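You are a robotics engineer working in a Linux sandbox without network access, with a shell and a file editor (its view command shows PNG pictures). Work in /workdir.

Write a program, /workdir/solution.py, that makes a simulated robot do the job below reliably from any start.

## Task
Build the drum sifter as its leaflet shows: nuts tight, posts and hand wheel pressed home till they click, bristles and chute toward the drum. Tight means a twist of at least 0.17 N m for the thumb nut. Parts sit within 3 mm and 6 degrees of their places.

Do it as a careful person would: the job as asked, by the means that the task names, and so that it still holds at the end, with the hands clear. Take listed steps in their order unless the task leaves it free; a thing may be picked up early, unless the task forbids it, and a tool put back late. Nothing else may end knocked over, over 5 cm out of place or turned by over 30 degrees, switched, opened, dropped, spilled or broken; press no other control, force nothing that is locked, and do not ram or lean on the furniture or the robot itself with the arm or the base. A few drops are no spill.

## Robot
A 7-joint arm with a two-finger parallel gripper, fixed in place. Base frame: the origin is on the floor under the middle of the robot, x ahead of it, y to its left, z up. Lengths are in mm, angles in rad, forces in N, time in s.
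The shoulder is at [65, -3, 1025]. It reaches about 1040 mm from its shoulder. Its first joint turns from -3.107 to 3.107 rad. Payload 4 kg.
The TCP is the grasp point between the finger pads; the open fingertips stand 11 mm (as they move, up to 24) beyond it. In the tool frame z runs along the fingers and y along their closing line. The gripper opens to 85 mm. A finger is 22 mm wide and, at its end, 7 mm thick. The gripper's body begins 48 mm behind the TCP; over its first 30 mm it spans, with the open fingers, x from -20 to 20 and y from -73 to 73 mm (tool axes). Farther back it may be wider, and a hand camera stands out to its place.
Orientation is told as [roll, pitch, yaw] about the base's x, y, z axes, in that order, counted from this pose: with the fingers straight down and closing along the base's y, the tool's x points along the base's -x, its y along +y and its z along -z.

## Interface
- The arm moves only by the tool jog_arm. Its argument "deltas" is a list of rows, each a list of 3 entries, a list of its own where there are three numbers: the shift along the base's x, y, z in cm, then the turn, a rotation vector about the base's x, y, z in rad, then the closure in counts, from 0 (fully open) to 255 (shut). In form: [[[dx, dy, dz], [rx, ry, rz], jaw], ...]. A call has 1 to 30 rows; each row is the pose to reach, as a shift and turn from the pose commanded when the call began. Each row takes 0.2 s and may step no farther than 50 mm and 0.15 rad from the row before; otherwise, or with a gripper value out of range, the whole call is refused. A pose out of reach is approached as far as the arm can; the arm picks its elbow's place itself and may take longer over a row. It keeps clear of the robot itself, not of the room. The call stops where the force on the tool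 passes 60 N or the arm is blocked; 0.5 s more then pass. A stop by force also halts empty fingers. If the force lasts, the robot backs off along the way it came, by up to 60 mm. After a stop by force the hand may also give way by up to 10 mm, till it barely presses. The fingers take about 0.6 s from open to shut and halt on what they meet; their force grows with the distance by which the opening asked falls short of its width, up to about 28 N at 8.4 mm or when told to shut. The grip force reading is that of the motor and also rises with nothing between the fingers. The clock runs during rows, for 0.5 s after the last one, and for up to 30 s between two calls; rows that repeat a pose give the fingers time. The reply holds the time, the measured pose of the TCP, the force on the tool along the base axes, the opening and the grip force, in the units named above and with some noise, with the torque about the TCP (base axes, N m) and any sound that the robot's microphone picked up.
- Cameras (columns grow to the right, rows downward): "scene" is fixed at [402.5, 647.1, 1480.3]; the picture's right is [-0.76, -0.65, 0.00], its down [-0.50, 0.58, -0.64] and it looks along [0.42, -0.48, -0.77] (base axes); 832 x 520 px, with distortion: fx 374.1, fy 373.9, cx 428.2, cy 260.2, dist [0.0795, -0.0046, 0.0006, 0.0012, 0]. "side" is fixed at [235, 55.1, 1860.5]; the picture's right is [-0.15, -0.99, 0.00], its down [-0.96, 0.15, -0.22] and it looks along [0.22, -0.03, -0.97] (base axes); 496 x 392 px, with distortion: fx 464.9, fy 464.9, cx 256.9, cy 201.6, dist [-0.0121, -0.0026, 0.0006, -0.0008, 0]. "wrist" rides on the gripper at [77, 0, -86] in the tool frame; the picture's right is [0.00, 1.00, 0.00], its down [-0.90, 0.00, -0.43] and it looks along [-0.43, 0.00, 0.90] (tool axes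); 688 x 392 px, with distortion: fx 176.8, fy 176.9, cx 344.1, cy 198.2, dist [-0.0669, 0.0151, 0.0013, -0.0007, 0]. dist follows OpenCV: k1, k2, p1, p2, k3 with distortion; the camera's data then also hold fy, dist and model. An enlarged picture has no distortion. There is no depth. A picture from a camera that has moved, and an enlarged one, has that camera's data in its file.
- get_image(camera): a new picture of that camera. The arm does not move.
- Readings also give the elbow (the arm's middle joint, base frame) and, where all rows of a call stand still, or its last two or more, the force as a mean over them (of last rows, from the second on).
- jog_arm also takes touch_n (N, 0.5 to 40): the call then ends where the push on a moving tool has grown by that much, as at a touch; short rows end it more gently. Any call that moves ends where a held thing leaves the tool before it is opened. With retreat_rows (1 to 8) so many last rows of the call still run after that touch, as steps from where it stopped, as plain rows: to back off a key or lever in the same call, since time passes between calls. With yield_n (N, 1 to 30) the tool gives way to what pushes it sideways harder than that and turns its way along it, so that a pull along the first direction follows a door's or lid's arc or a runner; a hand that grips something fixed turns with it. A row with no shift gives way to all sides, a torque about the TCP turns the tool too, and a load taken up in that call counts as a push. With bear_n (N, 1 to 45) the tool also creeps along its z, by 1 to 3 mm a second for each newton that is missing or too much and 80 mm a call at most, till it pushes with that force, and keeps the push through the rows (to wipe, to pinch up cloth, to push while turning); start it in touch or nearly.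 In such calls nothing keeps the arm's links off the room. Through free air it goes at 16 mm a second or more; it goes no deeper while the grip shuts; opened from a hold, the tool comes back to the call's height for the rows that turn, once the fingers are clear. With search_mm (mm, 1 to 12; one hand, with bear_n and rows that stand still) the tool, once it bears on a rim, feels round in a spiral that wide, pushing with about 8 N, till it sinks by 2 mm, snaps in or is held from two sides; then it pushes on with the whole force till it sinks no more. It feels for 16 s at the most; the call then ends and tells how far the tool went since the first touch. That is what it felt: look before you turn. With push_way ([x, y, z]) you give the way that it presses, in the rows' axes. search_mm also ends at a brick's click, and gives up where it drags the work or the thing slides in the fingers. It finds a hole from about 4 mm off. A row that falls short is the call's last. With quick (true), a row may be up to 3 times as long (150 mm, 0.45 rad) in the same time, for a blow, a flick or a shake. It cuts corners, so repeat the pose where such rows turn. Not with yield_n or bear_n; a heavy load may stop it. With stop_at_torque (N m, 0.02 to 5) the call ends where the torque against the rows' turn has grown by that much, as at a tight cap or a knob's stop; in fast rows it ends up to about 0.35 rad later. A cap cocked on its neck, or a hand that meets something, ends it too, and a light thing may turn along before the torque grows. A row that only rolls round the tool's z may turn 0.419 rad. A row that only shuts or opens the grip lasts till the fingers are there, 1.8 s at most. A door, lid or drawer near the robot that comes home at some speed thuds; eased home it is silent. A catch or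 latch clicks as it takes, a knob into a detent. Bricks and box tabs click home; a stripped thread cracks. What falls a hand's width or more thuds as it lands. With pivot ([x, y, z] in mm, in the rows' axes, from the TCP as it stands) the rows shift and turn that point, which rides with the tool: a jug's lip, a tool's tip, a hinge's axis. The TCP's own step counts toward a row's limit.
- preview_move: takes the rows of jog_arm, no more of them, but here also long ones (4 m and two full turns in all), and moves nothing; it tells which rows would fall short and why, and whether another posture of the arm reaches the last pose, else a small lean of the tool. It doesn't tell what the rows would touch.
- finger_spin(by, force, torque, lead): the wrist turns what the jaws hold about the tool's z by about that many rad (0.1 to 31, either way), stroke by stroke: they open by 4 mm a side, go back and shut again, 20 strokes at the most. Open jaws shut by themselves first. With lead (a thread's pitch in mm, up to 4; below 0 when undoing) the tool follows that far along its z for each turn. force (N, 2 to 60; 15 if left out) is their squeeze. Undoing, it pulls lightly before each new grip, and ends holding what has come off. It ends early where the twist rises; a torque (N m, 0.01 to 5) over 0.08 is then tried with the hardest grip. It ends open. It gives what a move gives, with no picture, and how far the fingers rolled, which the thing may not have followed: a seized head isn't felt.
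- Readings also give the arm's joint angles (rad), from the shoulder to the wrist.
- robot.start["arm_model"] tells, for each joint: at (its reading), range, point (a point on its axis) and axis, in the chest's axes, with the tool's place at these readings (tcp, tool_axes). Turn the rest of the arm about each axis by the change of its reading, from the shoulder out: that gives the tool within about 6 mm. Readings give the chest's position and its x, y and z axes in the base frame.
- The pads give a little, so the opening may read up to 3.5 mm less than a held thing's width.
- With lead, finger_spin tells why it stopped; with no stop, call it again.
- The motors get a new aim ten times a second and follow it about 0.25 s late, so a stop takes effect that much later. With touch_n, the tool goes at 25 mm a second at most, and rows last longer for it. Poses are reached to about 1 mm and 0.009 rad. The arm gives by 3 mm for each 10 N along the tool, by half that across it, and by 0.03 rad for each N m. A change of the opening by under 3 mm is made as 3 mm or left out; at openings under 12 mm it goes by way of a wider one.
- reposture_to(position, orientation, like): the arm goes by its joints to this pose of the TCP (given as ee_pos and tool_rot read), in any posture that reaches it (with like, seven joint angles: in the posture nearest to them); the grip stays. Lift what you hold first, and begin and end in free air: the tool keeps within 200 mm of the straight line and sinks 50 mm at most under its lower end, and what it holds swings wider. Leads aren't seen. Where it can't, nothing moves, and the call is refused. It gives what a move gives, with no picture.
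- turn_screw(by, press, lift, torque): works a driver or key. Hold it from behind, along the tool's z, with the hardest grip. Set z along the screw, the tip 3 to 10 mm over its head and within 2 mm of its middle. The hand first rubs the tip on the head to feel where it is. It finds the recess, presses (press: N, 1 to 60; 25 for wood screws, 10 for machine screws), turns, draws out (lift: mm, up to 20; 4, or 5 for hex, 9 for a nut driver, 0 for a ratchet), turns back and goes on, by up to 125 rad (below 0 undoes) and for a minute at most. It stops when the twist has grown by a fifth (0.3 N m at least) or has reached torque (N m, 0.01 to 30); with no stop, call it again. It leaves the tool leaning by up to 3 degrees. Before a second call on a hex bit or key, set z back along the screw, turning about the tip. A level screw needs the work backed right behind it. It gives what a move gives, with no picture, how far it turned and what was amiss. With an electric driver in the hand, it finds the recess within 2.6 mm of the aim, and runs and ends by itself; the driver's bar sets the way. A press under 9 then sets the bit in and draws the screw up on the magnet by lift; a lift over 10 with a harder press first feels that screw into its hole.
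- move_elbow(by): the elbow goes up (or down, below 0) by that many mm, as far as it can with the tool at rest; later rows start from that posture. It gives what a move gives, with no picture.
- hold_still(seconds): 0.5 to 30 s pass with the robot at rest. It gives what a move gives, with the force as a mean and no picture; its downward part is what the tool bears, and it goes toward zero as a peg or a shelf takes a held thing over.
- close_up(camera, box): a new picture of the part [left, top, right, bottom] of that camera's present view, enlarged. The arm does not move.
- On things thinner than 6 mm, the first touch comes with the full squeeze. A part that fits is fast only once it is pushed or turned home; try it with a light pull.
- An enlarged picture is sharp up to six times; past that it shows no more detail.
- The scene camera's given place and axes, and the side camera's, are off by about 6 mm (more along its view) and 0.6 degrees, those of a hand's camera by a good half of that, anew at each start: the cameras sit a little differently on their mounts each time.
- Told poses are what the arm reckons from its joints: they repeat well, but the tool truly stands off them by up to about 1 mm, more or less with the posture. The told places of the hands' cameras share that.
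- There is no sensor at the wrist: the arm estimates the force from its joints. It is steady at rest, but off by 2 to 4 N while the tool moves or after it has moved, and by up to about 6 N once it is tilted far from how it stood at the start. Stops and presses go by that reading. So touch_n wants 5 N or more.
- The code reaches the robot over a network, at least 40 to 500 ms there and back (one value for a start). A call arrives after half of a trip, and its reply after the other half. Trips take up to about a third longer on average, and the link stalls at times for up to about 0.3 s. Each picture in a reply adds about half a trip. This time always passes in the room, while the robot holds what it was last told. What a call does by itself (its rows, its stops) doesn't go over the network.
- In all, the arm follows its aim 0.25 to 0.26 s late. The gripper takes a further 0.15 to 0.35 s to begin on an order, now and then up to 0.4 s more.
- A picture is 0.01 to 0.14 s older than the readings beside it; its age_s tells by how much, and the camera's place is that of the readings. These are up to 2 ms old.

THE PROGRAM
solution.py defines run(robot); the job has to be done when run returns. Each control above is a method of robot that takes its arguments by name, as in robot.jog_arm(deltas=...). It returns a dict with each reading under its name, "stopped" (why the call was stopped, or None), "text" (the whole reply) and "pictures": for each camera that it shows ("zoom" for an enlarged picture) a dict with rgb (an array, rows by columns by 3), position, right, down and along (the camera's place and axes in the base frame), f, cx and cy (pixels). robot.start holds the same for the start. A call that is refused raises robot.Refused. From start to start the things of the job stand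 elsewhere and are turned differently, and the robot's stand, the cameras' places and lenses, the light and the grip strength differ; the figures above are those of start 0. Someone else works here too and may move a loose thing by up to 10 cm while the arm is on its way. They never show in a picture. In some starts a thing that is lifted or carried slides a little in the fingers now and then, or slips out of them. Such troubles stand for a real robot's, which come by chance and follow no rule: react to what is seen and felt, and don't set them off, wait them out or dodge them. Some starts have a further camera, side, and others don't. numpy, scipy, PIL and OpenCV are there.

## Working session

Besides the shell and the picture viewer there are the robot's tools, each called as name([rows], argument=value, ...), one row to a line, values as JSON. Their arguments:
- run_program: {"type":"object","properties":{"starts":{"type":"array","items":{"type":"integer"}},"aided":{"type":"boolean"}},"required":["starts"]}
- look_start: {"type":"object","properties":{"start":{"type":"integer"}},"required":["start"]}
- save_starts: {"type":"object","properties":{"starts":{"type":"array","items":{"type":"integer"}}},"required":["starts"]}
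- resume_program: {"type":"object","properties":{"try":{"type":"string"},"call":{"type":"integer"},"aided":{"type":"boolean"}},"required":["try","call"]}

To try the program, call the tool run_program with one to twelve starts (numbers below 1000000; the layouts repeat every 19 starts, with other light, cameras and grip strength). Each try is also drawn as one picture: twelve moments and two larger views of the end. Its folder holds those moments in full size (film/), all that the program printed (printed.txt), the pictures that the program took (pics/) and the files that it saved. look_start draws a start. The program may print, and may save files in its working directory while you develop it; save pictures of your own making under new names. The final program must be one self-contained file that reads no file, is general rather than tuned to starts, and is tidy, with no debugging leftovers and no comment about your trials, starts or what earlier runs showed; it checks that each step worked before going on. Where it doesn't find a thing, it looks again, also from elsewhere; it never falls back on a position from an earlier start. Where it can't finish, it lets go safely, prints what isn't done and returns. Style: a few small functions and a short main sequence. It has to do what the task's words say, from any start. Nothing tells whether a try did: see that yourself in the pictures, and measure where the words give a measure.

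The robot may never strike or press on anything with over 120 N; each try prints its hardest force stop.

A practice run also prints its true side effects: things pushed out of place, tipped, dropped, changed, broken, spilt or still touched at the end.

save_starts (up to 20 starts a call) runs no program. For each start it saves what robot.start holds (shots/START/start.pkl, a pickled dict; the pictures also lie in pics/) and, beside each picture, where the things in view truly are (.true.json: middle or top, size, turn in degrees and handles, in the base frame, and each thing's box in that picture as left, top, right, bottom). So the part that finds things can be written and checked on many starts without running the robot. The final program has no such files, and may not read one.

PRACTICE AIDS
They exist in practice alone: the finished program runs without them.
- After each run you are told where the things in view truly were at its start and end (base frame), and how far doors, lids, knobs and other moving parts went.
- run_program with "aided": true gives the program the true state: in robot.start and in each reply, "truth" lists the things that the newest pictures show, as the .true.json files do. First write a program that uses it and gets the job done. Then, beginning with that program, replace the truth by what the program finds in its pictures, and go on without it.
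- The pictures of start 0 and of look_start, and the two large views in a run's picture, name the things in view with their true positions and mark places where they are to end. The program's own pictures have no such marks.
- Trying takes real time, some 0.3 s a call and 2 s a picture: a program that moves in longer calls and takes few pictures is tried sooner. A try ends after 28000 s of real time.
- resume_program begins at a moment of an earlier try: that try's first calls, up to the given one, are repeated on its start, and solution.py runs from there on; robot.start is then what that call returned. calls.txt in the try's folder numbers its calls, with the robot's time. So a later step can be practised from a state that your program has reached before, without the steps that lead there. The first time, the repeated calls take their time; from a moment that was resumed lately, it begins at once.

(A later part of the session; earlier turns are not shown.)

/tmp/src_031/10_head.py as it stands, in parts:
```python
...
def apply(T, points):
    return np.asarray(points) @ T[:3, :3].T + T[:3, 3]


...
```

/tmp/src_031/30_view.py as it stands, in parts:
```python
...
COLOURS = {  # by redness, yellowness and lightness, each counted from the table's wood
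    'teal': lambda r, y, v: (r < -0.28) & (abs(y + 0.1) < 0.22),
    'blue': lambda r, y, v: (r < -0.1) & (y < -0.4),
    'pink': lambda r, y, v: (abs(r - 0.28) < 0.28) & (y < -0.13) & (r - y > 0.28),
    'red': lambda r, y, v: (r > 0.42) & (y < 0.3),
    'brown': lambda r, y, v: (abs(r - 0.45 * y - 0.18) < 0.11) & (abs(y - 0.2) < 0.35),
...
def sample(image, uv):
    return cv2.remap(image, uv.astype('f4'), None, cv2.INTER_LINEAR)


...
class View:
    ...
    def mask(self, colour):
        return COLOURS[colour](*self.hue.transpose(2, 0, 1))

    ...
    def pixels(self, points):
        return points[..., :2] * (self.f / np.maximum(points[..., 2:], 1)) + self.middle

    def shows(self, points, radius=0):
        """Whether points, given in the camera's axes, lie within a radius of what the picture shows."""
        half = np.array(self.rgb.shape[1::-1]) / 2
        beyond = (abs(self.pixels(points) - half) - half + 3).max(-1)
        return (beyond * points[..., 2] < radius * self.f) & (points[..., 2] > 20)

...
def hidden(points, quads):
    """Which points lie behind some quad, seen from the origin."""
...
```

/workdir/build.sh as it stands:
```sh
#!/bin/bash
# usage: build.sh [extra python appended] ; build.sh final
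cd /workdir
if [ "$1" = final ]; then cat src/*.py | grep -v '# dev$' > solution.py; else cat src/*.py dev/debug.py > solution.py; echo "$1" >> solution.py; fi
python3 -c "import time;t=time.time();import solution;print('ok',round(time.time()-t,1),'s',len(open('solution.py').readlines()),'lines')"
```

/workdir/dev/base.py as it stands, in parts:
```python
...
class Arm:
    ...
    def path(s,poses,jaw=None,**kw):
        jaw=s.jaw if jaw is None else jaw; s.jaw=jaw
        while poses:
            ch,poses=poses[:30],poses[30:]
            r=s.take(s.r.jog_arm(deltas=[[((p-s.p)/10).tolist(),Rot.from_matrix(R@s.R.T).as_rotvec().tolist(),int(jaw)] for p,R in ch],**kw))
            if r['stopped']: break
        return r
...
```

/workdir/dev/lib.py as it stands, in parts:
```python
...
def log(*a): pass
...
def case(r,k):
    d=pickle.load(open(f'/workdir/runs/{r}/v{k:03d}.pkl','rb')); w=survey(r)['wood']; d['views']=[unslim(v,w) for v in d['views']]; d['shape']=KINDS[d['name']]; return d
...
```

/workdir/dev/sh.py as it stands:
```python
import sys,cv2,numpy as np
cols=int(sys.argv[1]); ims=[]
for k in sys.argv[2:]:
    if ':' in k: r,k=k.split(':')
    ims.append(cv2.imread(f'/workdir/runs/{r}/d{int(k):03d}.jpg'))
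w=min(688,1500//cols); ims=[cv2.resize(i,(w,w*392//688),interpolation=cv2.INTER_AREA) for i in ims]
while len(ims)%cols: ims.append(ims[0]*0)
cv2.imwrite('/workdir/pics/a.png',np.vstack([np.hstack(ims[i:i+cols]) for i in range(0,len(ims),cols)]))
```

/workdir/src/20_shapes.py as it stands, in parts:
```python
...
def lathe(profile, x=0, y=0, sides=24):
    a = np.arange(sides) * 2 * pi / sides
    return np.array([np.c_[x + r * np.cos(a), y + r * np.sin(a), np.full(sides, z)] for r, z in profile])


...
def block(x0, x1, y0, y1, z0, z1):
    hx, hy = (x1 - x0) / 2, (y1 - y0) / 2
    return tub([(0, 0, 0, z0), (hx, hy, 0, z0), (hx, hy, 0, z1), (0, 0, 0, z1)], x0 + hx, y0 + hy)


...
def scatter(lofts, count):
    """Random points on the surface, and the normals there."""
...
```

```bash
cd /workdir && cat src/70_plan.py src/80_job.py
```

```text
# ---------------------------------------------------------------- the kit, and ways to take its parts

Grip = namedtuple('Grip', 'tool width cost')
Plan = namedtuple('Plan', 'cost pose grip skew aim')
SKEWS = about(shift(z=18), nudge(np.outer([0, -0.25, 0.25], np.eye(6)[3])))  # of the hand at a part; closing rights the part


def grips(centre, yaw, width, depths, cost=0, lean=np.eye(4)):
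    """Tool poses at a part: pads on both sides of centre, the tips so deep past it, at all angles about the pads' axis."""
    frames = product(shift(*centre) @ turn(z=yaw) @ lean @ steps_about('y', 24) @ DOWN, steps_about('z', 2))
    return [Grip(frame @ shift(z=depth - fingertip(width)), width, cost + 2 * k)
            for frame in frames for k, depth in enumerate(depths)]


def wall_grips(half_length):
    return [grip for centre, yaw in [((0, 47.7, 22), 0), ((half_length - 2.3, 0, 22), -pi / 2)]
            for grip in grips(centre, yaw, 3, (10,), lean=turn(x=-0.133))]


def fits_hand(shape, grip):
    """Whether only the pads touch the part, and with more than their rims."""
    points, boxes = apply(inv(grip.tool), shape.cloud), hand_boxes(grip.width + 2)
    bite = fingertip(grip.width) - points[abs(points[:, 0]) < 11, 2].min()
    return bite > 4.3 and not ((points[:, None] > boxes[:, ::2]) & (points[:, None] < boxes[:, 1::2])).all(2).any()


class Kind:
    """A kind of part: its places on the base, the turns that leave it alike, its grips and its way in.

    The last nudge, in the axes of the place, takes a keeper off the axle's collar, centres the axle by its wheel,
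    or sets the holes of an overhanging part against its pins so that it can't sag.
    """

    def __init__(self, name, shape, places, twins, grips, entry, way=(0, 0, -1), last_nudge=None):
        self.name, self.shape, self.places, self.twins = name, shape, places, twins
        self.entry, self.way, self.last_nudge = entry, np.array(way), last_nudge
        self.grips = [grip for grip in grips if fits_hand(shape, grip)]


class Part(Thing):
    def __init__(self, kind, place):
        super().__init__(kind.shape)
        self.kind, self.place, self.misses = kind, place, []


HALVES, ROUND = steps_about('z', 2), steps_about('z', 24)
KIT = [
    Kind('long pan', LONG_PAN, [shift(-36, 0, PLATE)], HALVES, wall_grips(62), 20),
    Kind('short pan', SHORT_PAN, [shift(70, 0, PLATE)], HALVES, wall_grips(30), 20),
    Kind('stand', STAND, [shift(x, 0, PLATE) for x in (120, -120)], HALVES,
         grips((0, 0, 80), pi / 2, 18, (12, 6)) + [grip for z in (70, 45, 20) for grip in grips((0, 0, z), 0, 80, (6, 0, -3), 10)], 136),
    Kind('drum', DRUM, [shift(z=112)], steps_about('x', 48), grips((89.6, 0, 0), 0, 8, (13, 9), lean=turn(y=0.1))
         + grips((-90.5, 0, 0), 0, 8, (13, 9), 3, turn(y=-0.1)), 22),
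    Kind('keeper', KEEPER, HALVES @ shift(120, 0, 118), about(shift(z=6), product(HALVES, RESTS[:2])),
         [grip for y in (0, -24, 24) for grip in grips((0, y, 6), pi / 2, 18, (2.5, 0, -2), abs(y))]
         + grips((0, 0, 6), 0, 80, (2.5, 0, -2), 10)
         + [grip for y in (0, -24, 24) for grip in grips((0, y, 6), pi / 2, 12, (4, 0), 20 + abs(y), turn(x=pi / 2))],
         35, last_nudge=(1.5, 0, -1.5)),
    Kind('nut', NUT, [shift(x, y, 130) for x, y in RODS], ROUND, grips((0, 0, 10), 0, 23, (5, 2.5, 0.5)), 23),
    Kind('wheel', WHEEL, [shift(141, 0, 112) @ turn(y=pi / 2)], ROUND, grips((0, 0, 16), 0, 48, (8, 5, 2)), 31,
         way=(-1, 0, 0), last_nudge=(0, 0, 1.5)),
    Kind('post', POST, [shift(x, y, PLATE) for x, y in SOCKETS], ROUND,
         grips((0, 0, 110), 0, 14, (20, 12, 4)) + grips((0, 0, 80), 0, 14, (0, -2.5), 10)
         + [grip for z in (15, 40, 60, 125) for grip in grips((0, 0, z), 0, 14, (4, 1), abs(z - 72))], 28),
    Kind('brush', BRUSH, [shift(0, 68, 156)], about(shift(z=9), steps_about('y', 2)),
         [grip for x in (0, -24, 24) for grip in grips((x, 0, 9), 0, 18, (-2.8,), abs(x) / 6)]
         + [grip for x in (-67.5, 67.5) for grip in grips((x, 0, 9), 0, 18, (5, 2), 12)], 22, last_nudge=(0, -2.5, -1.5)),
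    Kind('hopper', HOPPER, [shift(-108, 0, 166)], np.eye(4)[None],
         grips((0, 0, 26), pi / 2, 56, (12, 6)) + grips((0, 0, 26), 0, 58, (12, 6), 12), 22, last_nudge=(2.5, 0, -1.5))]


def reach_costs(bench, relief, poses, grips, gap, rise):
    """The cost of each grip at each of the part's poses."""
    tools = product(poses, [grip.tool for grip in grips])
    widths = np.tile([grip.width for grip in grips], len(poses))
    lean = np.arccos(-tools[:, 2, 2].clip(-1, 1))
    costs = 8 * lean ** 2 + BAN * (lean > 1.07)
    costs += np.maximum(bench.awkward(tools), bench.awkward(within_reach(shift(z=rise) @ tools)))
    for width in set(widths[costs < BAN]):
        chosen = (widths == width) & (costs < BAN)
        cloud = hand(min(width + 2 * gap, OPEN)).cloud
        body = cloud[cloud[:, 2] < -45]
        costs[chosen] += relief.crowding(tools[chosen], np.r_[cloud, hand(width).cloud[:400]])
        costs[chosen] += 25 * relief.depths(tools[chosen], np.r_[body, body - 28 * UP], relief.margins[-1:])[0].clip(0)
    return costs.reshape(len(poses), -1)


def places(bench, part):
    """The poses in which the part is in its place, and no cost for any of them."""
    return bench.base.pose @ part.place @ part.kind.twins, 0


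def parking(bench, part):
    """Poses on the clear spot, at rest or about to tip upright, and costs that favour the upright and the uncrowded."""
    size = np.ptp(part.shape.corners, axis=0)
    x, y = (size[1::-1] / size[2] / 2).clip(0, 0.26)
    poses = product(ROUND, [*RESTS, turn(x), turn(-x), turn(0, y), turn(0, -y)])
    poses[:, :3, 3] = np.c_[bench.spot[:2] - middles(part.shape, poses)[:, :2], bench.table - lowest(part.shape, poses)]
    upright = (poses[:, 2, :3] @ part.kind.twins[:, :3, 2].T).max(1)
    crowding = bench.relief(part).crowding(shift(z=5) @ poses, part.shape.cloud[::4])
    return poses, ((1 - upright) * RANDOM.uniform(240, 300, len(poses)) + crowding)[:, None]


def plan(bench, part, aim, grips, whim):
    """The best grip to take the part from where it is to one of the aim's poses; a whim varies the choice."""
    poses, (goals, extra), own = part.pose @ part.kind.twins, aim(bench, part), np.array([grip.cost for grip in grips])
    relief = bench.relief(part, tray=np.clip(lowest(part.shape, part.pose) - bench.table, 0, TRAY))
    taking = np.concatenate([reach_costs(bench, relief, poses, [grip._replace(tool=grip.tool @ skew) for grip in grips], 6, 80)
                             + (200 + 40 * own) * norm(rotvec(skew)) for skew in SKEWS])
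    taking += whim * RANDOM.random(taking.shape)
    leaving = reach_costs(bench, bench.relief(part), goals, grips, 3.5, part.kind.entry) + extra
    misses = sum(norm([place_of(grip.tool) - miss for grip in grips], axis=1) < 35 for miss in part.misses)
    costs = taking.min(0) + leaving.min(0) + own + 15 * misses
    best = costs.argmin()
    skew, twin = divmod(taking[:, best].argmin(), len(poses))
    log_plan(part, costs[best], grips[best], poses[twin], goals[leaving[:, best].argmin()], skew)  # dev
    return Plan(costs[best], poses[twin], grips[best], SKEWS[skew], aim)


def best_goal(bench, aim):
    """Of the aim's poses, the best one for the part as it is held; None if there is no room for the hand."""
    part = bench.held
    goals, extra = aim(bench, part)
    costs = reach_costs(bench, bench.relief(part), goals, [Grip(inv(bench.hold), bench.span, 0)], 3.5, part.kind.entry) + extra
    costs = costs[:, 0] + norm(rotvec(goals @ inv(bench.arm.pose @ bench.hold)), axis=1)
    log('goal', costs.min())  # dev
    return goals[costs.argmin()] if costs.min() < BAN else None


def fitting_grips(part):
    """Nuts are turned about the tool's axis, and the wide grip would catch a keeper's stand."""
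    suits = {NUT: lambda grip: grip.tool[2, 2] < -0.99, KEEPER: lambda grip: grip.width < 40}.get(part.shape, bool)
    return list(filter(suits, part.kind.grips))


# ---------------------------------------------------------------- handling a part

def holding(bench):
    return abs(bench.arm.width - bench.span + 1) < 4 and bench.arm.width > 1.5 and 'left' not in bench.arm.stopped


def pick(bench, part, move):
    """Checks from right above that the part is still there, and grips it."""
    arm, shape, bench.move = bench.arm, part.shape, move
    arm.grip(bench.span + 12)
    if not bench.travel(shift(z=60) @ move.pose @ move.grip.tool @ move.skew @ shift(z=-25)):
        return False
    view = bench.glance(part, part.middle, shape.radius + 35)
    pose = refine(shape, move.pose, [view], [1.5, 1.5, 1, 0, 0, 1 / shape.radius], reaches=(10, 6, 3, 2))
    log_found(part, [(pose, support(shape, pose, [view], 0.6))], [view], 'hover')  # dev
    if support(shape, pose, [view], 0.6) < 0.28:
        return False
    part.pose, tool = pose, pose @ move.grip.tool @ move.skew
    arrived = arm.slide(tool @ shift(z=-25), 15, touch_n=10) and arm.slide(tool, 5, touch_n=8)
    if arrived or norm(place_of(arm.pose) - place_of(tool)) < 3:
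        arm.grip(0)
        if holding(bench):
            bench.held, bench.hold = part, move.skew @ shift(y=-place_of(inv(arm.pose) @ tool)[1]) @ inv(arm.pose) @ pose
            return True
        part.misses.append(place_of(move.grip.tool))
    for side in (-1, 1):  # something may be in a finger's way there
        x, y = (place_of(arm.pose, (0, side * (bench.span / 2 + 9), 20))[:2] - Relief.CORNER).astype(int)
        bench.clutter[y - 4:y + 5, x - 4:x + 5] += 40
    release(bench, 12)
    return False


def release(bench, gap=7):
    """Opens a little and backs off. A part that has slipped out is reckoned to lie below."""
    arm, part = bench.arm, bench.held
    if part:
        part.pose, bench.held = arm.pose @ bench.hold, None
        if not holding(bench):
            part.pose = shift(z=bench.table - lowest(part.shape, part.pose)) @ part.pose
            log('LOST', part.kind.name, part.pose)  # dev
    arm.grip(bench.span + gap)
    arm.follow([*line(arm.pose, arm.pose @ shift(z=-30), 10), shift(z=20) @ arm.pose @ shift(z=-30)])


def measure_hold(bench):
    """Measures how the part sits in the fingers; true where the picture leaves no doubt."""
    part, tool = bench.held, bench.arm.pose
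    view = bench.glance(part, middles(part.shape, tool @ bench.hold), part.shape.radius + 25)
    pose, score = find_held(part.shape, part.pose, view, tool @ shift(z=fingertip(bench.span) - 8), rotvec(bench.move.skew))
    if score > 0.12:
        bench.hold = inv(tool) @ pose
    return score > 0.42


def present(bench):
    """Holds the part low over the clear spot, ready to be set down, and measures it against the bare table."""
    arm, shape = bench.arm, bench.held.shape
    for _ in range(3):
        goal = best_goal(bench, parking)
        if goal is None:
            goal = shift(*bench.spot) @ DOWN @ bench.hold
            goal = shift(z=bench.table - lowest(shape, goal)) @ goal
        target = goal @ inv(bench.hold)
        arrived = bench.travel(shift(z=35) @ target)
        if not holding(bench):
            return
        measure_hold(bench)
        if arrived and norm(rotvec(target @ bench.hold @ inv(goal))) < 0.15:
            arm.slide(shift(z=20) @ goal @ inv(bench.hold), 8)
            return


def align(bench):
    """Brings the held part before its place, by pictures of both. Returns the tool's target, if it gets there."""
    arm, part, off = bench.arm, bench.held, np.inf
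    back = shift(*-bench.base.pose[:3, :3] @ part.kind.way * part.kind.entry)
    for attempt in range(5):
        if off > 2:
            goal = best_goal(bench, places) if holding(bench) else None
            if goal is None or not bench.travel(shift(z=15) @ back @ goal @ inv(bench.hold)):
                return None
            place, target = inv(bench.base.pose) @ goal, goal @ inv(bench.hold)
        if not holding(bench):
            return None
        base = bench.track_base((place_of(arm.pose) + middles(part.shape, target @ bench.hold)) / 2)
        if base is None and not attempt:
            bench.locate_base()
            continue
        sure = measure_hold(bench)
        change = inv(target) @ (bench.base.pose if base is None else base) @ place @ inv(bench.hold)
        target, off = target @ change, max(norm(place_of(change)) / 2.5, norm(rotvec(change)) / 0.04)
        log('change', change)  # dev
        if off > 2 and not sure:
            present(bench)
        elif off <= 2 and arm.slide(back @ target, 8) and attempt and off < 1:
            return target
    return target if off <= 2 else None


def advance(arm, target, way, force, step=2.5):
    """Goes on along the way till it touches; tells how far short of the target it is."""
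    arm.slide(shift(*way * 4) @ target, step, touch_n=force)
    log('short', (place_of(target) - place_of(arm.pose)) @ way)  # dev
    return (place_of(target) - place_of(arm.pose)) @ way


def lay(bench, target, way, slack=2.5):
    """Brings the part to within a slack of the target; where it catches, feels for the way on."""
    arm = bench.arm
    for spiral in (2.5, 4, 0):
        if advance(arm, target, way, 6, 2) < (slack if spiral else max(slack, 6.5)):
            return True
        if spiral and holding(bench):
            arm.feel(way, 8, spiral)
            target = shift(*way * ((place_of(target) - place_of(arm.pose)) @ way)) @ arm.pose
    return False


def click(bench, target, way):
    """Presses the part home, ever harder, till it clicks."""
    arm, clicks = bench.arm, bench.arm.clicks
    if not lay(bench, target, way, 7):
        return False
    for _ in range(10):
        if arm.clicks == clicks and (place_of(arm.pose) - place_of(target)) @ way < 7:
            arm.slide(shift(*way * 2.5) @ arm.pose, 1)
    bench.held.mounted = arm.clicks > clicks
    return True


def screw(bench, target, way):
    """Sets the nut on its thread and spins it tight."""
    arm, nut = bench.arm, bench.held
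    if not lay(bench, target, way, 9):
        return False
    station = [*place_of(arm.pose)[:2], (bench.base.pose @ nut.place)[2, 3] + 6 + fingertip(bench.span)]
    bench.held, nut.pose = None, bench.base.pose @ nut.place
    for _ in range(7):
        arm.note(arm.robot.finger_spin(by=21, force=20, torque=0.25, lead=1))
        nut.mounted = 'twist' in arm.stopped
        if nut.mounted or arm.width < bench.span:
            break
        arm.grip(bench.span + 10)
        arm.raise_elbow()
        arm.slide(shift(*station - place_of(arm.pose)) @ arm.pose, 3, touch_n=6)
    return True


FASTENED = {NUT: screw, WHEEL: click, POST: click}


def fit_in(bench, short):
    """Puts the held part in its place; short is how far it has to go if it is part of the way in already."""
    arm, part = bench.arm, bench.held
    way = bench.base.pose[:3, :3] @ part.kind.way
    for attempt in range(3):
        target = align(bench) if attempt or short is None else shift(*way * short) @ arm.pose
        if target is None or part.shape is NUT and bench.hold[2, 2] > -0.99:
            return False
        if FASTENED.get(part.shape, lay)(bench, target, way):
            if part.kind.last_nudge:
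                arm.slide(shift(*(bench.base.pose @ part.place)[:3, :3] @ part.kind.last_nudge) @ arm.pose, 0.6)
            return True
        arm.slide(shift(*-way * part.kind.entry) @ target, 5, touch_n=8)
        if holding(bench):
            present(bench)
    return False


def park(bench):
    """Sets the held part down on the clear spot, or failing that right below."""
    present(bench)
    if holding(bench):
        drop = lowest(bench.held.shape, bench.arm.pose @ bench.hold) - bench.table
        advance(bench.arm, shift(z=-3 - drop) @ bench.arm.pose, -UP, 5, 1.5)


def drags(bench, part):
    """Ways to slide the part, the easiest first: the shift, and the pose in which the shut fingers press on its top."""
    relief, cloud, options = bench.relief(part), apply(part.pose, part.shape.cloud), []
    top = shift(*cloud[norm(cloud - part.middle - 200 * UP, axis=1).argmin()]) @ turn(*rotvec(bench.base.pose))
    leans = [shift(y=y) @ turn(a, b) for y in (-4, 4) for a in np.arange(-2, 3) / 10 for b in (-0.3, 0, 0.3)]
    tools = top @ product(leans, ROUND @ DOWN @ shift(z=-fingertip(0)))
    for way in (top @ ROUND[::2])[:, :3, 0]:
        costs = 30 * (1 + tools[:, 2, 2])
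        for length in (0, 14, 28, 50, 75, 100, 130, 160, 200):
            step = shift(*way * length)
            costs += (relief.crowding(step @ tools, hand(0).cloud) + bench.awkward(step @ tools)) / 4
            if costs.min() > BAN / 4 or length and relief.crowding(shift(z=4) @ step[None], cloud)[0] > BAN:
                break
            options += [(costs.min() + length / 3, step, tools[costs.argmin()])] * (length > 0)
    return [option[1:] for option in sorted(options, key=lambda option: option[0])]


def drag(bench, part):
    """Slides a part that the fingers can't get round to where they can."""
    arm, pose = bench.arm, part.pose
    for step, tool in drags(bench, part):
        part.pose = step @ pose
        freed, part.pose = plan(bench, part, parking, part.kind.grips, 0).cost < 500, pose
        if freed:
            log('DRAG', step, tool)  # dev
            arm.grip(0)
            if bench.travel(shift(z=30) @ tool) and advance(arm, shift(z=-3) @ tool, -UP, 6, 2) < 10:
                arm.follow(line(arm.pose, step @ arm.pose, 4), bear_n=6, push_way=[0, 0, -1])
                part.pose = step @ pose
            arm.slide(shift(z=40) @ arm.pose, 5)
            return


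# ---------------------------------------------------------------- the job

def offset(bench, part):
    """How far the part is from its place: across its way in, short along it, and by angle."""
    poses = inv(bench.base.pose) @ part.pose @ part.kind.twins
    axis = {NUT: 2, POST: 2, WHEEL: 2, DRUM: 0}.get(part.shape)
    angles = norm(rotvec(inv(part.place) @ poses), axis=1) if axis is None else np.arccos(
        (poses[:, :3, axis] @ part.place[:3, axis]).clip(-1, 1))
    error = middles(part.shape, part.place) - middles(part.shape, poses[angles.argmin()])
    short = error @ part.kind.way
    return norm(error - short * part.kind.way), short, angles.min()


def choose_move(bench, part, attempt, started):
    """Straight to the part's place, or first to the clear spot where that is much easier."""
    direct = plan(bench, part, places, fitting_grips(part), attempt)
    parked = attempt and norm(part.middle[:2] - bench.spot[:2]) < 50
    if direct.cost < (BAN if started or parked else 45):
        return direct
    detour = plan(bench, part, parking, part.kind.grips, attempt)
    return detour if detour.cost + 30 < direct.cost else direct


def handle(bench, part, attempt):
    """Checks whether the part is in its place; if not, takes it there or a step on the way."""
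    across, short, angle = offset(bench, part)
    bench.spot = part.middle if bench.spot is None else bench.spot
    log('offset', part.kind.name, across, short, angle)  # dev
    if TRUTH and across < 9: log_truth(bench.arm.robot)  # dev
    slack = 2.7 if part.shape in (LONG_PAN, SHORT_PAN) else 4.5  # the others are centred by pins or slots
    part.mounted = part.shape not in FASTENED and across < slack and -6 < short < 3 and angle < 0.07 + attempt / 400
    if part.mounted:
        return
    started = part.shape in FASTENED and across < 4 and short < part.kind.entry and angle < 0.2
    move = choose_move(bench, part, attempt, started)
    if move.cost > BAN and not started:
        drag(bench, part)
        part.stuck = getattr(part, 'stuck', 0) + 1  # dev
    if move.cost > BAN or started and move.aim is parking or not pick(bench, part, move):
        return
    if not started:
        bench.arm.slide(shift(z=35) @ bench.arm.pose, 8)
    placed = holding(bench) and move.aim is places and fit_in(bench, short if started else None)
    if holding(bench) and not placed:
        park(bench)
    release(bench)


def install(bench, part):
    """Keeps at one part till it is seen, heard or felt to be in its place."""
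    for attempt in range(14):
        try:
            if DROP and getattr(part, 'stuck', 0) > 3 or DROP and attempt > 8: return False  # dev
            if not bench.locate(part):
                return False
            if not attempt:
                bench.note_cradle(part)
            handle(bench, part, attempt)
        except bench.arm.robot.Refused as refusal:
            print('Refused:', refusal)
            if bench.held:
                park(bench)
            release(bench)
        if part.mounted:
            part.pose = bench.base.pose @ part.place
            return True
    return False


def survey(bench):
    """Finds the base and the parts, the largest first."""
    for _ in range(3):
        pictures = bench.sweep()
        if bench.find_base(pictures):
            bench.parts = [Part(kind, place) for kind in KIT for place in kind.places]
            bench.find_parts(pictures, sorted(bench.parts, key=lambda part: -part.shape.radius * (part.shape is not POST)))
            for part in bench.parts:
                bench.note_cradle(part)
            keep_survey(bench, pictures)  # dev
            return True
    return False


def run(robot):
    bench = Bench(Arm(robot))
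    if not survey(bench):
        print('Not done: the base was not found.')
        return
    if LIMIT == 0: return finish_log(bench)  # dev
    for part in bench.parts:
        if skipped(bench, part): continue  # dev
        log('==== PART', part.kind.name, part.place); note_time()  # dev
        if not install(bench, part):
            print(f'Not done: the {part.kind.name} and all after it.')
            if DROP: FAILED.add(part.kind.name); log('GAVE UP'); continue  # dev
            break
    bench.arm.slide(shift(z=1050 - bench.arm.pose[2, 3]) @ bench.arm.pose, 40)
    finish_log(bench)  # dev
```

```bash
cd /workdir && nproc && free -g | head -2 && cat dev/rs.py && cat dev/ed.py && cat dev/gap.py && cat dev/debug.py
```

```text
2
               total        used        free      shared  buff/cache   available
Mem:               3           0           3           0           0           3
# rs.py RUN:k[:reach] k ... : seek again on saved views
from lib import *
ims=[]
for a in sys.argv[1:]:
    w=a.split(':')
    if w[0][0]=='0' and '_' in w[0]: r=w.pop(0)
    d=case(r,int(w[0])); S=survey(r); b=Bench(None); b.base.pose,b.leaflet.pose,b.table=S['base'],S['leaflet'],S['base'][2,3]
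    k=[k for k in KIT if k.name==d['name']][0]; p=Part(k,k.places[0]); p.pose=d['was']
    T,s=b.seek(p,d['views'],float(w[1]) if w[1:] else p.shape.radius+40)
    old=max(d['found'],key=lambda f:f[1])
    print(r,w[0],'old %.2f'%old[1],'new %.2f'%s,(middles(p.shape,T)).round(),'low %.1f'%(lowest(p.shape,T)-b.table),'up %.2f'%T[2,2],flush=True)
    ims.append(label(cv2.resize(draw(d['views'][0],[(p.shape,T)]),(375,214),interpolation=cv2.INTER_AREA),w[0]+' %.2f'%s))
sheet(ims,4)
H,S,V,F,A,B,P,J=['/workdir/src/'+f for f in '10_head.py 20_shapes.py 30_view.py 40_find.py 50_arm.py 60_bench.py 70_plan.py 80_job.py'.split()]
def sub(f,a,b):
    s=open(f).read(); assert a in s,(f,a); open(f,'w').write(s.replace(a,b))
from pl import *
class Fake:
    def grip(s,w): pass
    def slide(s,*a,**k): pass
    pose=np.eye(4)
import lib
for L in map(int,sys.argv[1:]):
    b=bench_of(L); print(L,'leaflet',place_of(inv(b.base.pose)@b.leaflet.pose).round(),'base',place_of(b.base.pose).round())
    for idx,T0 in [(12,turn(y=pi/2)),(5,turn(z=pi/2)),(7,turn())]:
        for n,p in enumerate(b.parts):
            if n<idx: p.pose,p.mounted=b.base.pose@p.place,True
        p=b.parts[idx]; b.arm=Fake(); b.travel=lambda T:False; w=[7,9,11.6][[12,5,7].index(idx)]
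        for x,y in [(0,84.5+w),(0,113),(0,140-w),(100,84.5+w),(100,140-w),(0,-84.5-w)]:
            T=shift(x,y,0)@T0@shift(*-p.shape.centre); p.pose=b.base.pose@shift(z=-lowest(p.shape,T))@T; t=time.time()
            c=choose_move(b,p,0,False).cost; out=[]
            lib.log=lambda *a: out.append((b.base.pose[:3,:3].T@place_of(a[1])).round().tolist()) if a[0]=='DRAG' else 0
            if c>BAN: drag(b,p)
            print(p.kind.name[:4],x,y,round(c),out,round(time.time()-t),flush=True)
        b=bench_of(L)


# ---- development aids
import pickle, time, traceback, re, resource
LIMIT = 99
_L = dict(n=0, t=0, lines=[], t0=time.time(), ims=[], quiet=False)
def _f(a):
    if isinstance(a, np.ndarray) and a.shape == (4, 4):
        return '<%.1f %.1f %.1f | %.3f %.3f %.3f>' % (*a[:3, 3], *rotvec(a))
    if isinstance(a, (float, np.floating)): return '%.3g' % a
    if isinstance(a, np.ndarray): return str(a.round(1).tolist())
    return str(a)
def log(*a):
    with open('log.txt', 'a') as f: f.write('%5.0f ' % _L['t'] + ' '.join(map(_f, a)) + '\n')
def note_time(): log('real', round(time.time() - _L['t0']), 'cpu', round(time.process_time()), 'MB', resource.getrusage(0).ru_maxrss // 1024)
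def log_reply(r):
    _L['t'] = r['time_s']; _L['n'] += 1
    ex = [l for l in r['text'].split('\n') if l and not l.startswith(('time_s', 'ee_pos', 'tool_rot', 'force:', 'moment:', 'gripper_width', 'grip_force', 'joint', 'elbow', 'chest', 'mean force'))]
    who = [f.name for f in traceback.extract_stack()[-7:-2] if f.name not in ('follow', 'run', 'install', 'slide')][-2:]
    log('  .', '/'.join(who), r['ee_pos'], 'F', r['force'], 'w', r['gripper_width'], 'q', np.array(r['joint angles'])[[2, 4, 5, 6]], ' '.join(ex).replace('; the commanded pose is now the measured one', '').replace(": the force on the tool changed by as much as was asked; the commanded pose now lies on the row's line, as far along as the tool got", ' TOUCH').replace('the tool went since the first touch', 'went')[:230] if _L['n'] > 1 else '')
def _draw(v, pairs, tag):
    im = np.ascontiguousarray(v.rgb[:, :, ::-1])
    for (sh, T), col in zip(pairs, [(0, 255, 0), (0, 0, 255), (255, 0, 255)]):
        if T is None: continue
        for u in outline(sh, v, inv(v.camera) @ T)[1]: cv2.circle(im, tuple(np.round(u * 16).astype(int)), 9, col, -1, cv2.LINE_AA, 4)
    k = len(_L['ims']); _L['ims'].append(k)
    cv2.putText(im, f'{k} {tag}', (3, 18), 0, .65, (0, 0, 0), 4); cv2.putText(im, f'{k} {tag}', (3, 18), 0, .65, (255, 255, 255), 1)
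    cv2.imwrite('d%03d.jpg' % k, im, [cv2.IMWRITE_JPEG_QUALITY, 88])
    return k
def _name(t): return t.kind.name if hasattr(t, 'kind') else 'base'
def _slim(v): return dict(rgb=v.rgb, f=v.f, middle=v.middle, told=v.told, camera=v.camera, screens=v.screens.astype('f4'), fingers=v.fingers)
def log_found(thing, found, views, reach):
    best = max(found[::-1], key=lambda f: f[1]); ks = []
    if reach:
        ks = [_draw(v, [(thing.shape, best[0])], '%s %s %.2f' % (_name(thing), _f(reach), best[1])) for v in views]
        pickle.dump(dict(name=_name(thing), was=thing.pose, found=found, views=[_slim(v) for v in views]), open('v%03d.pkl' % ks[0], 'wb'))
    d = '' if thing.pose is None or best[0] is None else middles(thing.shape, best[0]) - thing.middle
    log('found', _name(thing), reach, [round(float(f[1]), 2) for f in found], best[0], 'moved', d, 'pics', ks)
def log_hold(shape, T, view, pads, found):
    b = int(np.argmax([f[1] for f in found])); name = [k.name for k in KIT if k.shape is shape][0]
    k = _draw(view, [(shape, found[b][0])], 'hold %s %.2f' % (name, found[b][1]))
    pickle.dump(dict(name=name, was=T, found=found, pads=pads, views=[_slim(view)]), open('v%03d.pkl' % k, 'wb'))
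    log('hold', b, '%.2f/%.2f' % (found[0][1], max(f[1] for f in found[1:])), inv(pads) @ found[b][0] @ inv(T) @ pads, 'pic', k)
_STARTS = [[270.4, 372.0, 990.1], [133.3, 439.5, 1017.4], [276.7, 386.4, 1008.4], [435.9, 175.4, 995.2], [267.8, 359.8, 1058.6], [483.6, 249.0, 1055.0], [162.5, 429.8, 1057.1], [234.8, 378.4, 1085.1], [459.3, 26.4, 1032.0], [469.8, 43.4, 1089.0], [473.1, -41.2, 1035.8], [520.1, 55.9, 988.2], [278.5, 415.4, 1044.2], [510.9, 23.4, 1032.8], [535.3, 55.6, 1020.3], [273.3, 355.6, 1029.1], [75.0, 453.7, 992.0], [366.1, 371.0, 1008.5], [122.5, 443.1, 1071.8]]
ONLY = {}
def skipped(bench, part):
    if FAST and not hasattr(bench, 'fast'):
        bench.fast = bench.arm.robot.finger_spin
        bench.arm.robot.finger_spin = lambda **k: {**bench.fast(**{**k, 'by': 2}), 'stopped': 'twist'}
    k = int(norm(np.array(_STARTS) - bench.arm.robot.start['ee_pos'], axis=1).argmin())
    if FAILED & NEEDS.get(part.kind.name, set()): return True
    return k in ONLY and part.kind.name.split()[-1] not in ONLY[k]
def log_plan(part, cost, grip, pose, goal, skew):
    a, b = pose @ grip.tool, goal @ grip.tool
    log('plan', cost, 'skew', skew, 'w', grip.width, 'gc', grip.cost, 'lean', np.degrees(np.arccos(-np.clip([a[2, 2], b[2, 2]], -1, 1))), 'q', posture(np.array([a, b]))[:, 2:])
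def keep(name, views): pickle.dump([_slim(v) for v in views], open(name + '.pkl', 'wb'))
def keep_survey(bench, pictures):
    pickle.dump(dict(pictures=pictures, mount=bench.mount, wood=bench.wood, base=bench.base.pose, leaflet=bench.leaflet.pose, clutter=bench.clutter.astype('u1'), camera=bench.arm.camera,
                     parts=[(p.kind.name, p.pose) for p in bench.parts]), open('survey.pkl', 'wb'))
TRUTH = False
def finish_log(bench):
    for k in range(4 * TRUTH): log_truth(bench.arm.robot); bench.arm.note(bench.arm.robot.hold_still(seconds=30))
    note_time(); print('robot s', round(_L['t']), 'real', round(time.time() - _L['t0']))
def log_truth(robot, names=('brush', 'hopper')):
    r = robot.get_image(camera='wrist')
    log('truth', [(t['name'].split()[-1], t['centre'], t['tilt']) for t in r.get('truth', []) if t['name'].split()[-1] in names])
def log_path(bench, path):
    if bench.held:
        poses = inv(bench.base.pose) @ path @ bench.hold
        log('path', len(path), 'h', lowest(bench.held.shape, poses).round()[::2].astype(int).tolist(), 'xy', middles(bench.held.shape, poses)[[0, len(path) // 2, -1], :2].round().astype(int).tolist())

LATEST, FAST = 99, False
DROP, FAILED, _RNG = 0, set(), np.random.default_rng()
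NEEDS = dict(drum={'stand'}, keeper={'stand'}, nut={'stand', 'keeper'}, wheel={'stand', 'drum', 'keeper'}, brush={'post'}, hopper={'post'})
_travel = Bench.travel
def _dropping(self, target):
    part, arm = self.held, self.arm
    if DROP and part and getattr(part, 'last_move', None) is not self.move:
        part.last_move, part.drops = self.move, getattr(part, 'drops', 0)
        if _RNG.random() < (DROP.get(part.kind.name, 0) if isinstance(DROP, dict) else DROP) / (1 + 2 * part.drops):
            part.drops += 1
            arm.straighten()
            def cut(poses, **o):
                del arm.follow
                k = int(_RNG.integers(1, min(LATEST, len(poses) - 1))); T = inv(self.base.pose) @ poses[k] @ self.hold
                log('DROP', part.kind.name, '%d/%d' % (k, len(poses)), 'at', middles(part.shape, T)[:2], 'h', lowest(part.shape, T))
                if k > 25: arm.follow(poses[:k - 24]); poses = poses[k - 25:]; k = 25
                opened = int(np.clip(255 * (1 - (self.span + 22) / OPEN), 0, 255))
                arm.note(arm.robot.jog_arm(deltas=[[*arm.way_to(T), arm.closure if i < k - 1 else opened] for i, T in enumerate([*poses[:k + 1], poses[k], poses[k]])]))
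                arm.grip(0); arm.stopped = 'left'
                return False
            arm.follow = cut
    return _travel(self, target)
Bench.travel = _dropping
```

```bash
cd /workdir/dev && ./../build.sh '' && cat lib.py | head -50 && python3 sh.py 3 032_start121:174 175 176 032_start126:151 152 032_start131:120 121
```

```text
ok 2.6 s 1580 lines
import glob,pickle,json,time,sys
for _f in sorted(glob.glob('/workdir/src/*.py')): exec(compile(open(_f).read(),_f,'exec'))
np.set_printoptions(precision=3,suppress=True,linewidth=170)
D=pi/180
def log(*a): pass
log_hold=log_found=log_path=log
import os
os.system('rm -f /workdir/pics/a.png')
def survey_of(s,mount=np.eye(4)):
    d=pickle.load(open(f'/workdir/sv/{s}.pkl','rb')); P=[v['pic'] for v in d['views']]; w=wood_of(P); return [View(p,mount,w) for p in P]
def truth_of(s):
    T={}
    for f in glob.glob(f'/workdir/shots/{s%19}/pics/*.true.json'):
        for t in json.load(open(f))['things']: T[(t['name'],tuple(t['centre']))]=t
    return [T[k] for k in sorted(T)]
NAMES={'long catch pan':LONG_PAN,'short catch pan':SHORT_PAN,'drum stand':STAND,'axle keeper':KEEPER,'mesh drum':DRUM,'drum brush':BRUSH,'feed hopper':HOPPER,'thumb nut':NUT,'hand wheel':WHEEL,'metal post':POST}
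def draw(v,pairs,k=1,col=(255,255,0)):
    im=cv2.resize(v.rgb[:,:,::-1],None,fx=k,fy=k,interpolation=cv2.INTER_CUBIC)
    for sh,T in pairs:
        for u in (outline(sh,v,inv(v.camera)@T)[1]+.5)*k-.5: cv2.circle(im,tuple(np.round(u*16).astype(int)),int(8*k**.5),col,-1,cv2.LINE_AA,4)
    return im
def crop(v,sh,T,size=(330,260),kmax=4,pad=30):
    uv=np.clip(v.pixels(apply(inv(v.camera)@T,sh.corners)),0,v.rgb.shape[1::-1]); c=(uv.max(0)+uv.min(0))/2; ext=np.ptp(uv,axis=0)+pad
    k=min(size[0]/ext[0],size[1]/ext[1],kmax); return cv2.getRectSubPix(draw(v,[(sh,T)],k),size,tuple(c*k))
def label(im,t): cv2.putText(im,t,(3,14),0,.45,(0,0,0),3); cv2.putText(im,t,(3,14),0,.45,(255,255,255),1); return im
def sheet(ims,cols,f='a'):
    ims=list(ims); h=max(i.shape[0] for i in ims); w=max(i.shape[1] for i in ims)
    ims=[cv2.copyMakeBorder(i,0,h-i.shape[0],0,w-i.shape[1],0) for i in ims]
    while len(ims)%cols: ims.append(ims[0]*0)
    cv2.imwrite(f'/workdir/pics/{f}.png',np.vstack([np.hstack(ims[i:i+cols]) for i in range(0,len(ims),cols)]))
KINDS={k.name:k.shape for k in KIT}; KINDS['base']=BASE
def unslim(d,wood):
    v=View(dict(rgb=d['rgb'],f=d['f'],cx=d['middle'][0],cy=d['middle'][1],position=d['told'][:3,3],right=d['told'][:3,0],down=d['told'][:3,1],along=d['told'][:3,2]),inv(d['told'])@d['camera'],wood)
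    v.screens=d['screens'].astype(float); v.fingers=d.get('fingers',len(hand(18).walls)); return v
def survey(r): return pickle.load(open(f'/workdir/runs/{r}/survey.pkl','rb'))
def case(r,k):
    d=pickle.load(open(f'/workdir/runs/{r}/v{k:03d}.pkl','rb')); w=survey(r)['wood']; d['views']=[unslim(v,w) for v in d['views']]; d['shape']=KINDS[d['name']]; return d
def F(a): return '<%.1f %.1f %.1f | %.3f %.3f %.3f>' % (*a[:3, 3], *rotvec(a))
```

View /workdir/pics/a.png

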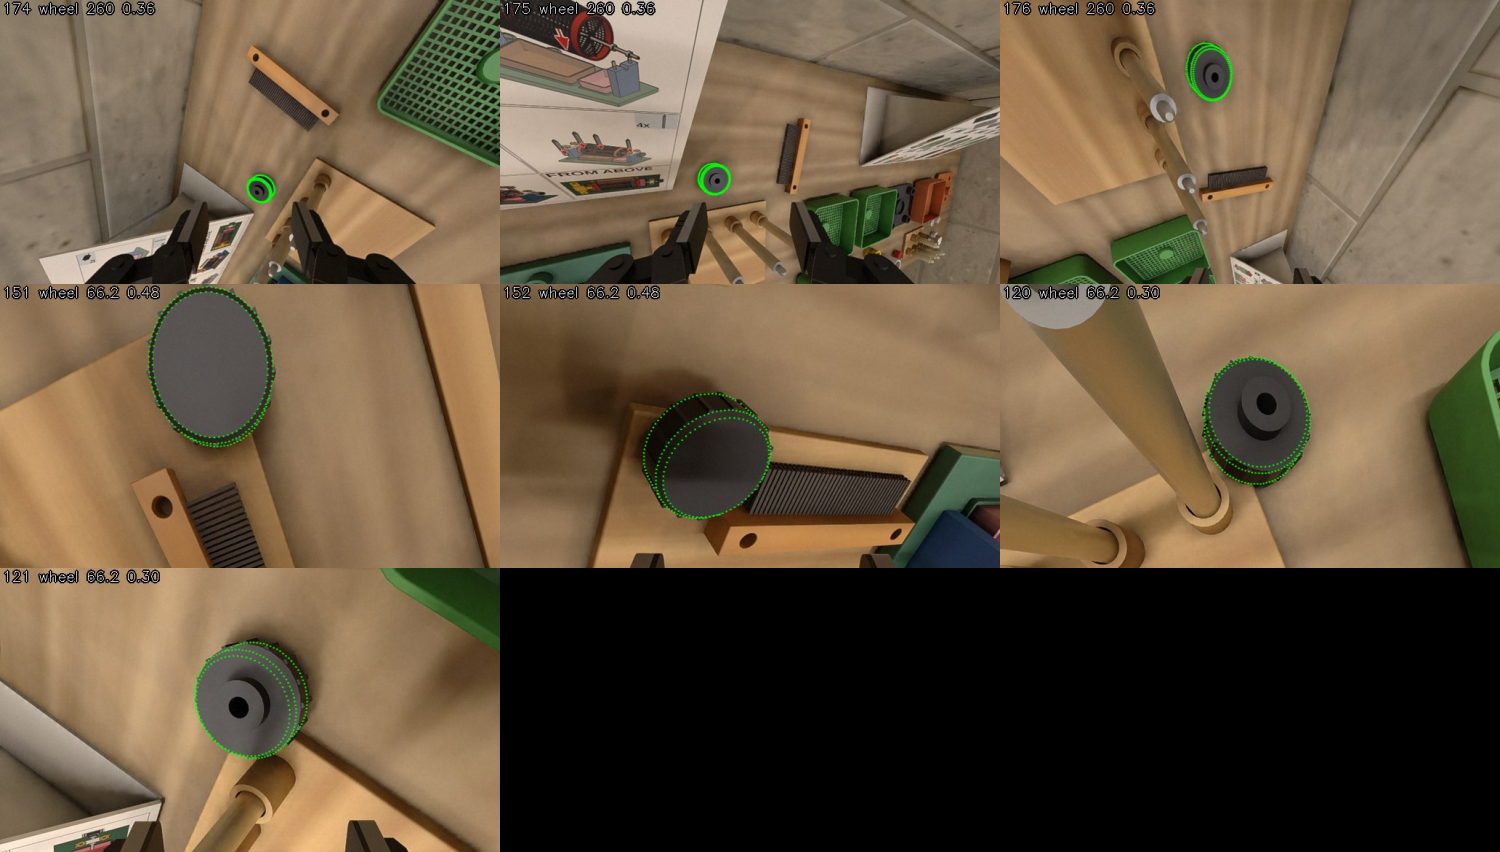

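```bash
cd /workdir/dev && cat > bh.py <<'EOF'
from lib import *
out={}
for r in sorted(os.listdir('/workdir/runs')):
    if r[:3] not in('029','031','032','030','028'): continue
    if not os.path.exists(f'/workdir/runs/{r}/log.txt'): continue
    ks=re.findall(r'found (wheel|brush) [\d.]+ \[.*pics \[(\d+)',open(f'/workdir/runs/{r}/log.txt').read())
    H={'wheel':[], 'brush':[]}; W=[]
    for n,k in ks[:]:
        if len(H[n])>=4: continue
        try: d=case(r,int(k))
        except Exception as e: continue
        T,s=max(d['found'],key=lambda f:f[1]); sh=d['shape']
        if s<0.3: continue
        for v in d['views']:
            M=inv(v.camera)@T
            P,N=scatter([lathe([(0,7),(22,7),(22,23),(0,23)])] if n=='wheel' else [block(-50,50,-32,-12,7,11)],400)
            i=np.flatnonzero(v.shows(apply(M,P))); i=i[~hidden(apply(M,P[i]),v.screens)]
            if len(i): H[n].append(sample(v.hue,v.pixels(apply(M,P[i]))[None])[0]); W.append(v.mask('black').mean())
    for n in H:
        if H[n]:
            h=np.concatenate(H[n]); out[r,n]=h
            print(r,n,*[np.percentile(h[:,c],[5,50,95]).round(2) for c in range(3)],'in %.2f'%COLOURS['black'](*h.T).mean(),'all %.2f'%np.mean(W))
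pickle.dump(out,open('/tmp/bh.pkl','wb'))
EOF
python3 bh.py
```

```text
028_start111 wheel [-0.15 -0.14  0.04] [-0.24 -0.23  0.05] [-1.27 -0.55 -0.21] in 0.93 all 0.09
028_start112 brush [-0.09 -0.06  0.02] [-0.18 -0.14 -0.05] [-1.54 -0.82 -0.5 ] in 0.94 all 0.14
028_start113 brush [-0.09 -0.03  0.14] [-0.16 -0.12  0.25] [-1.52 -0.69  0.11] in 0.71 all 0.14
029_start57 wheel [-0.16 -0.15  0.01] [-0.26 -0.24  0.02] [-1.32 -0.4  -0.19] in 0.94 all 0.12
029_start57 brush [-0.1  -0.07  0.01] [-0.18 -0.15 -0.03] [-1.02 -0.55 -0.29] in 0.94 all 0.12
029_start60 wheel [-0.16 -0.14  0.01] [-0.26 -0.21  0.03] [-1.28 -0.87 -0.15] in 0.92 all 0.10
029_start60 brush [-0.1  -0.05  0.04] [-0.18 -0.12  0.01] [-1.25 -0.77 -0.24] in 0.92 all 0.10
029_start62 wheel [-0.17 -0.14  0.  ] [-0.27 -0.24 -0.05] [-1.5  -0.74 -0.37] in 0.95 all 0.14
029_start62 brush [-0.1  -0.07 -0.02] [-0.18 -0.15 -0.09] [-1.17 -0.67 -0.44] in 0.99 all 0.14
029_start66 wheel [-0.16 -0.15  0.01] [-0.25 -0.24  0.01] [-1.26 -0.52 -0.14] in 0.94 all 0.18
029_start66 brush [-0.1  -0.07  0.01] [-0.17 -0.14 -0.06] [-1.15 -0.7  -0.41] in 0.95 all 0.18
029_start67 wheel [-0.17 -0.15  0.04] [-0.28 -0.27 -0.04] [-1.36 -0.56 -0.43] in 0.93 all 0.13
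029_start67 brush [-0.08 -0.05  0.01] [-0.18 -0.14 -0.08] [-1.46 -0.95 -0.44] in 0.97 all 0.13
029_start71 wheel [-0.16 -0.13  0.  ] [-0.26 -0.22 -0.05] [-1.4  -0.85 -0.37] in 0.95 all 0.11
029_start71 brush [-0.1  -0.05  0.1 ] [-0.18 -0.13  0.1 ] [-1.22 -0.71 -0.39] in 0.87 all 0.11
030_start58 wheel [-0.17 -0.15  0.  ] [-0.28 -0.25 -0.03] [-1.54 -0.83 -0.28] in 0.94 all 0.14
030_start58 brush [-0.09 -0.04  0.03] [-0.18 -0.13 -0.03] [-1.45 -0.95 -0.34] in 0.92 all 0.14
030_start61 wheel [-0.18 -0.15  0.01] [-0.3  -0.27 -0.  ] [-1.56 -0.61 -0.41] in 0.93 all 0.26
030_start63 wheel [-0.16 -0.14  0.06] [-0.26 -0.24  0.05] [-1.6  -0.61 -0.28] in 0.90 all 0.11
030_start64 wheel [-0.16 -0.15  0.02] [-0.26 -0.25 -0.  ] [-1.43 -0.43 -0.31] in 0.94 all 0.18
030_start64 brush [-0.09 -0.06  0.1 ] [-0.17 -0.13  0.14] [-1.18 -0.64 -0.05] in 0.91 all 0.18
030_start68 brush [-0.1  -0.07  0.04] [-0.19 -0.16  0.  ] [-1.16 -0.75 -0.31] in 0.93 all 0.14
030_start69 wheel [-0.17 -0.15  0.05] [-0.27 -0.25  0.04] [-1.44 -0.39 -0.29] in 0.89 all 0.11
031_start122 wheel [-0.16 -0.15  0.11] [-0.26 -0.25  0.15] [-1.34 -0.46 -0.29] in 0.91 all 0.18
031_start122 brush [-0.09 -0.05  0.13] [-0.16 -0.12  0.2 ] [-1.09 -0.62  0.08] in 0.85 all 0.18
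031_start125 wheel [-0.17 -0.15 -0.01] [-0.29 -0.27 -0.07] [-1.57 -0.63 -0.35] in 0.96 all 0.14
031_start125 brush [-0.1  -0.06  0.02] [-0.2  -0.16 -0.04] [-1.23 -0.72 -0.37] in 0.94 all 0.14
031_start130 wheel [-0.17 -0.14  0.03] [-0.26 -0.24  0.02] [-1.55 -0.49 -0.32] in 0.91 all 0.11
031_start130 brush [-0.1  -0.06  0.03] [-0.17 -0.13 -0.02] [-1.24 -0.68 -0.28] in 0.93 all 0.11
031_start132 wheel [-0.16 -0.15  0.03] [-0.27 -0.25  0.  ] [-1.66 -0.65 -0.26] in 0.90 all 0.12
031_start132 brush [-0.09 -0.05  0.04] [-0.18 -0.13  0.03] [-1.24 -0.72 -0.32] in 0.90 all 0.12
031_start134 wheel [-0.19 -0.16 -0.03] [-0.3  -0.26 -0.05] [-1.54 -0.8  -0.37] in 0.95 all 0.15
031_start134 brush [-0.09 -0.05  0.  ] [-0.18 -0.13 -0.06] [-1.23 -0.85 -0.32] in 0.96 all 0.15
031_start135 wheel [-0.17 -0.15 -0.01] [-0.3  -0.28 -0.11] [-1.66 -0.61 -0.45] in 0.96 all 0.16
031_start135 brush [-0.1  -0.06  0.16] [-0.22 -0.19  0.4 ] [-1.35 -0.78 -0.09] in 0.80 all 0.16
032_start120 brush [-0.09 -0.04  0.17] [-0.17 -0.12  0.39] [-1.02 -0.61 -0.13] in 0.72 all 0.08
032_start121 wheel [-0.17 -0.15 -0.02] [-0.3  -0.28 -0.06] [-1.77 -0.56 -0.38] in 0.95 all 0.34
032_start126 wheel [-0.17 -0.14  0.03] [-0.28 -0.24  0.03] [-1.49 -0.78 -0.27] in 0.92 all 0.13
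032_start127 wheel [-0.17 -0.15  0.02] [-0.28 -0.26 -0.03] [-1.58 -0.55 -0.36] in 0.93 all 0.16
032_start127 brush [-0.09 -0.05  0.04] [-0.19 -0.16  0.03] [-1.18 -0.78 -0.41] in 0.92 all 0.16
032_start131 wheel [-0.17 -0.15  0.03] [-0.27 -0.25  0.01] [-1.57 -0.65 -0.2 ] in 0.91 all 0.17
032_start131 brush [-0.1  -0.05  0.12] [-0.18 -0.13  0.12] [-1.45 -0.94 -0.3 ] in 0.89 all 0.17
032_start137 wheel [-0.16 -0.15  0.  ] [-0.27 -0.25 -0.04] [-1.47 -0.69 -0.28] in 0.95 all 0.22
```

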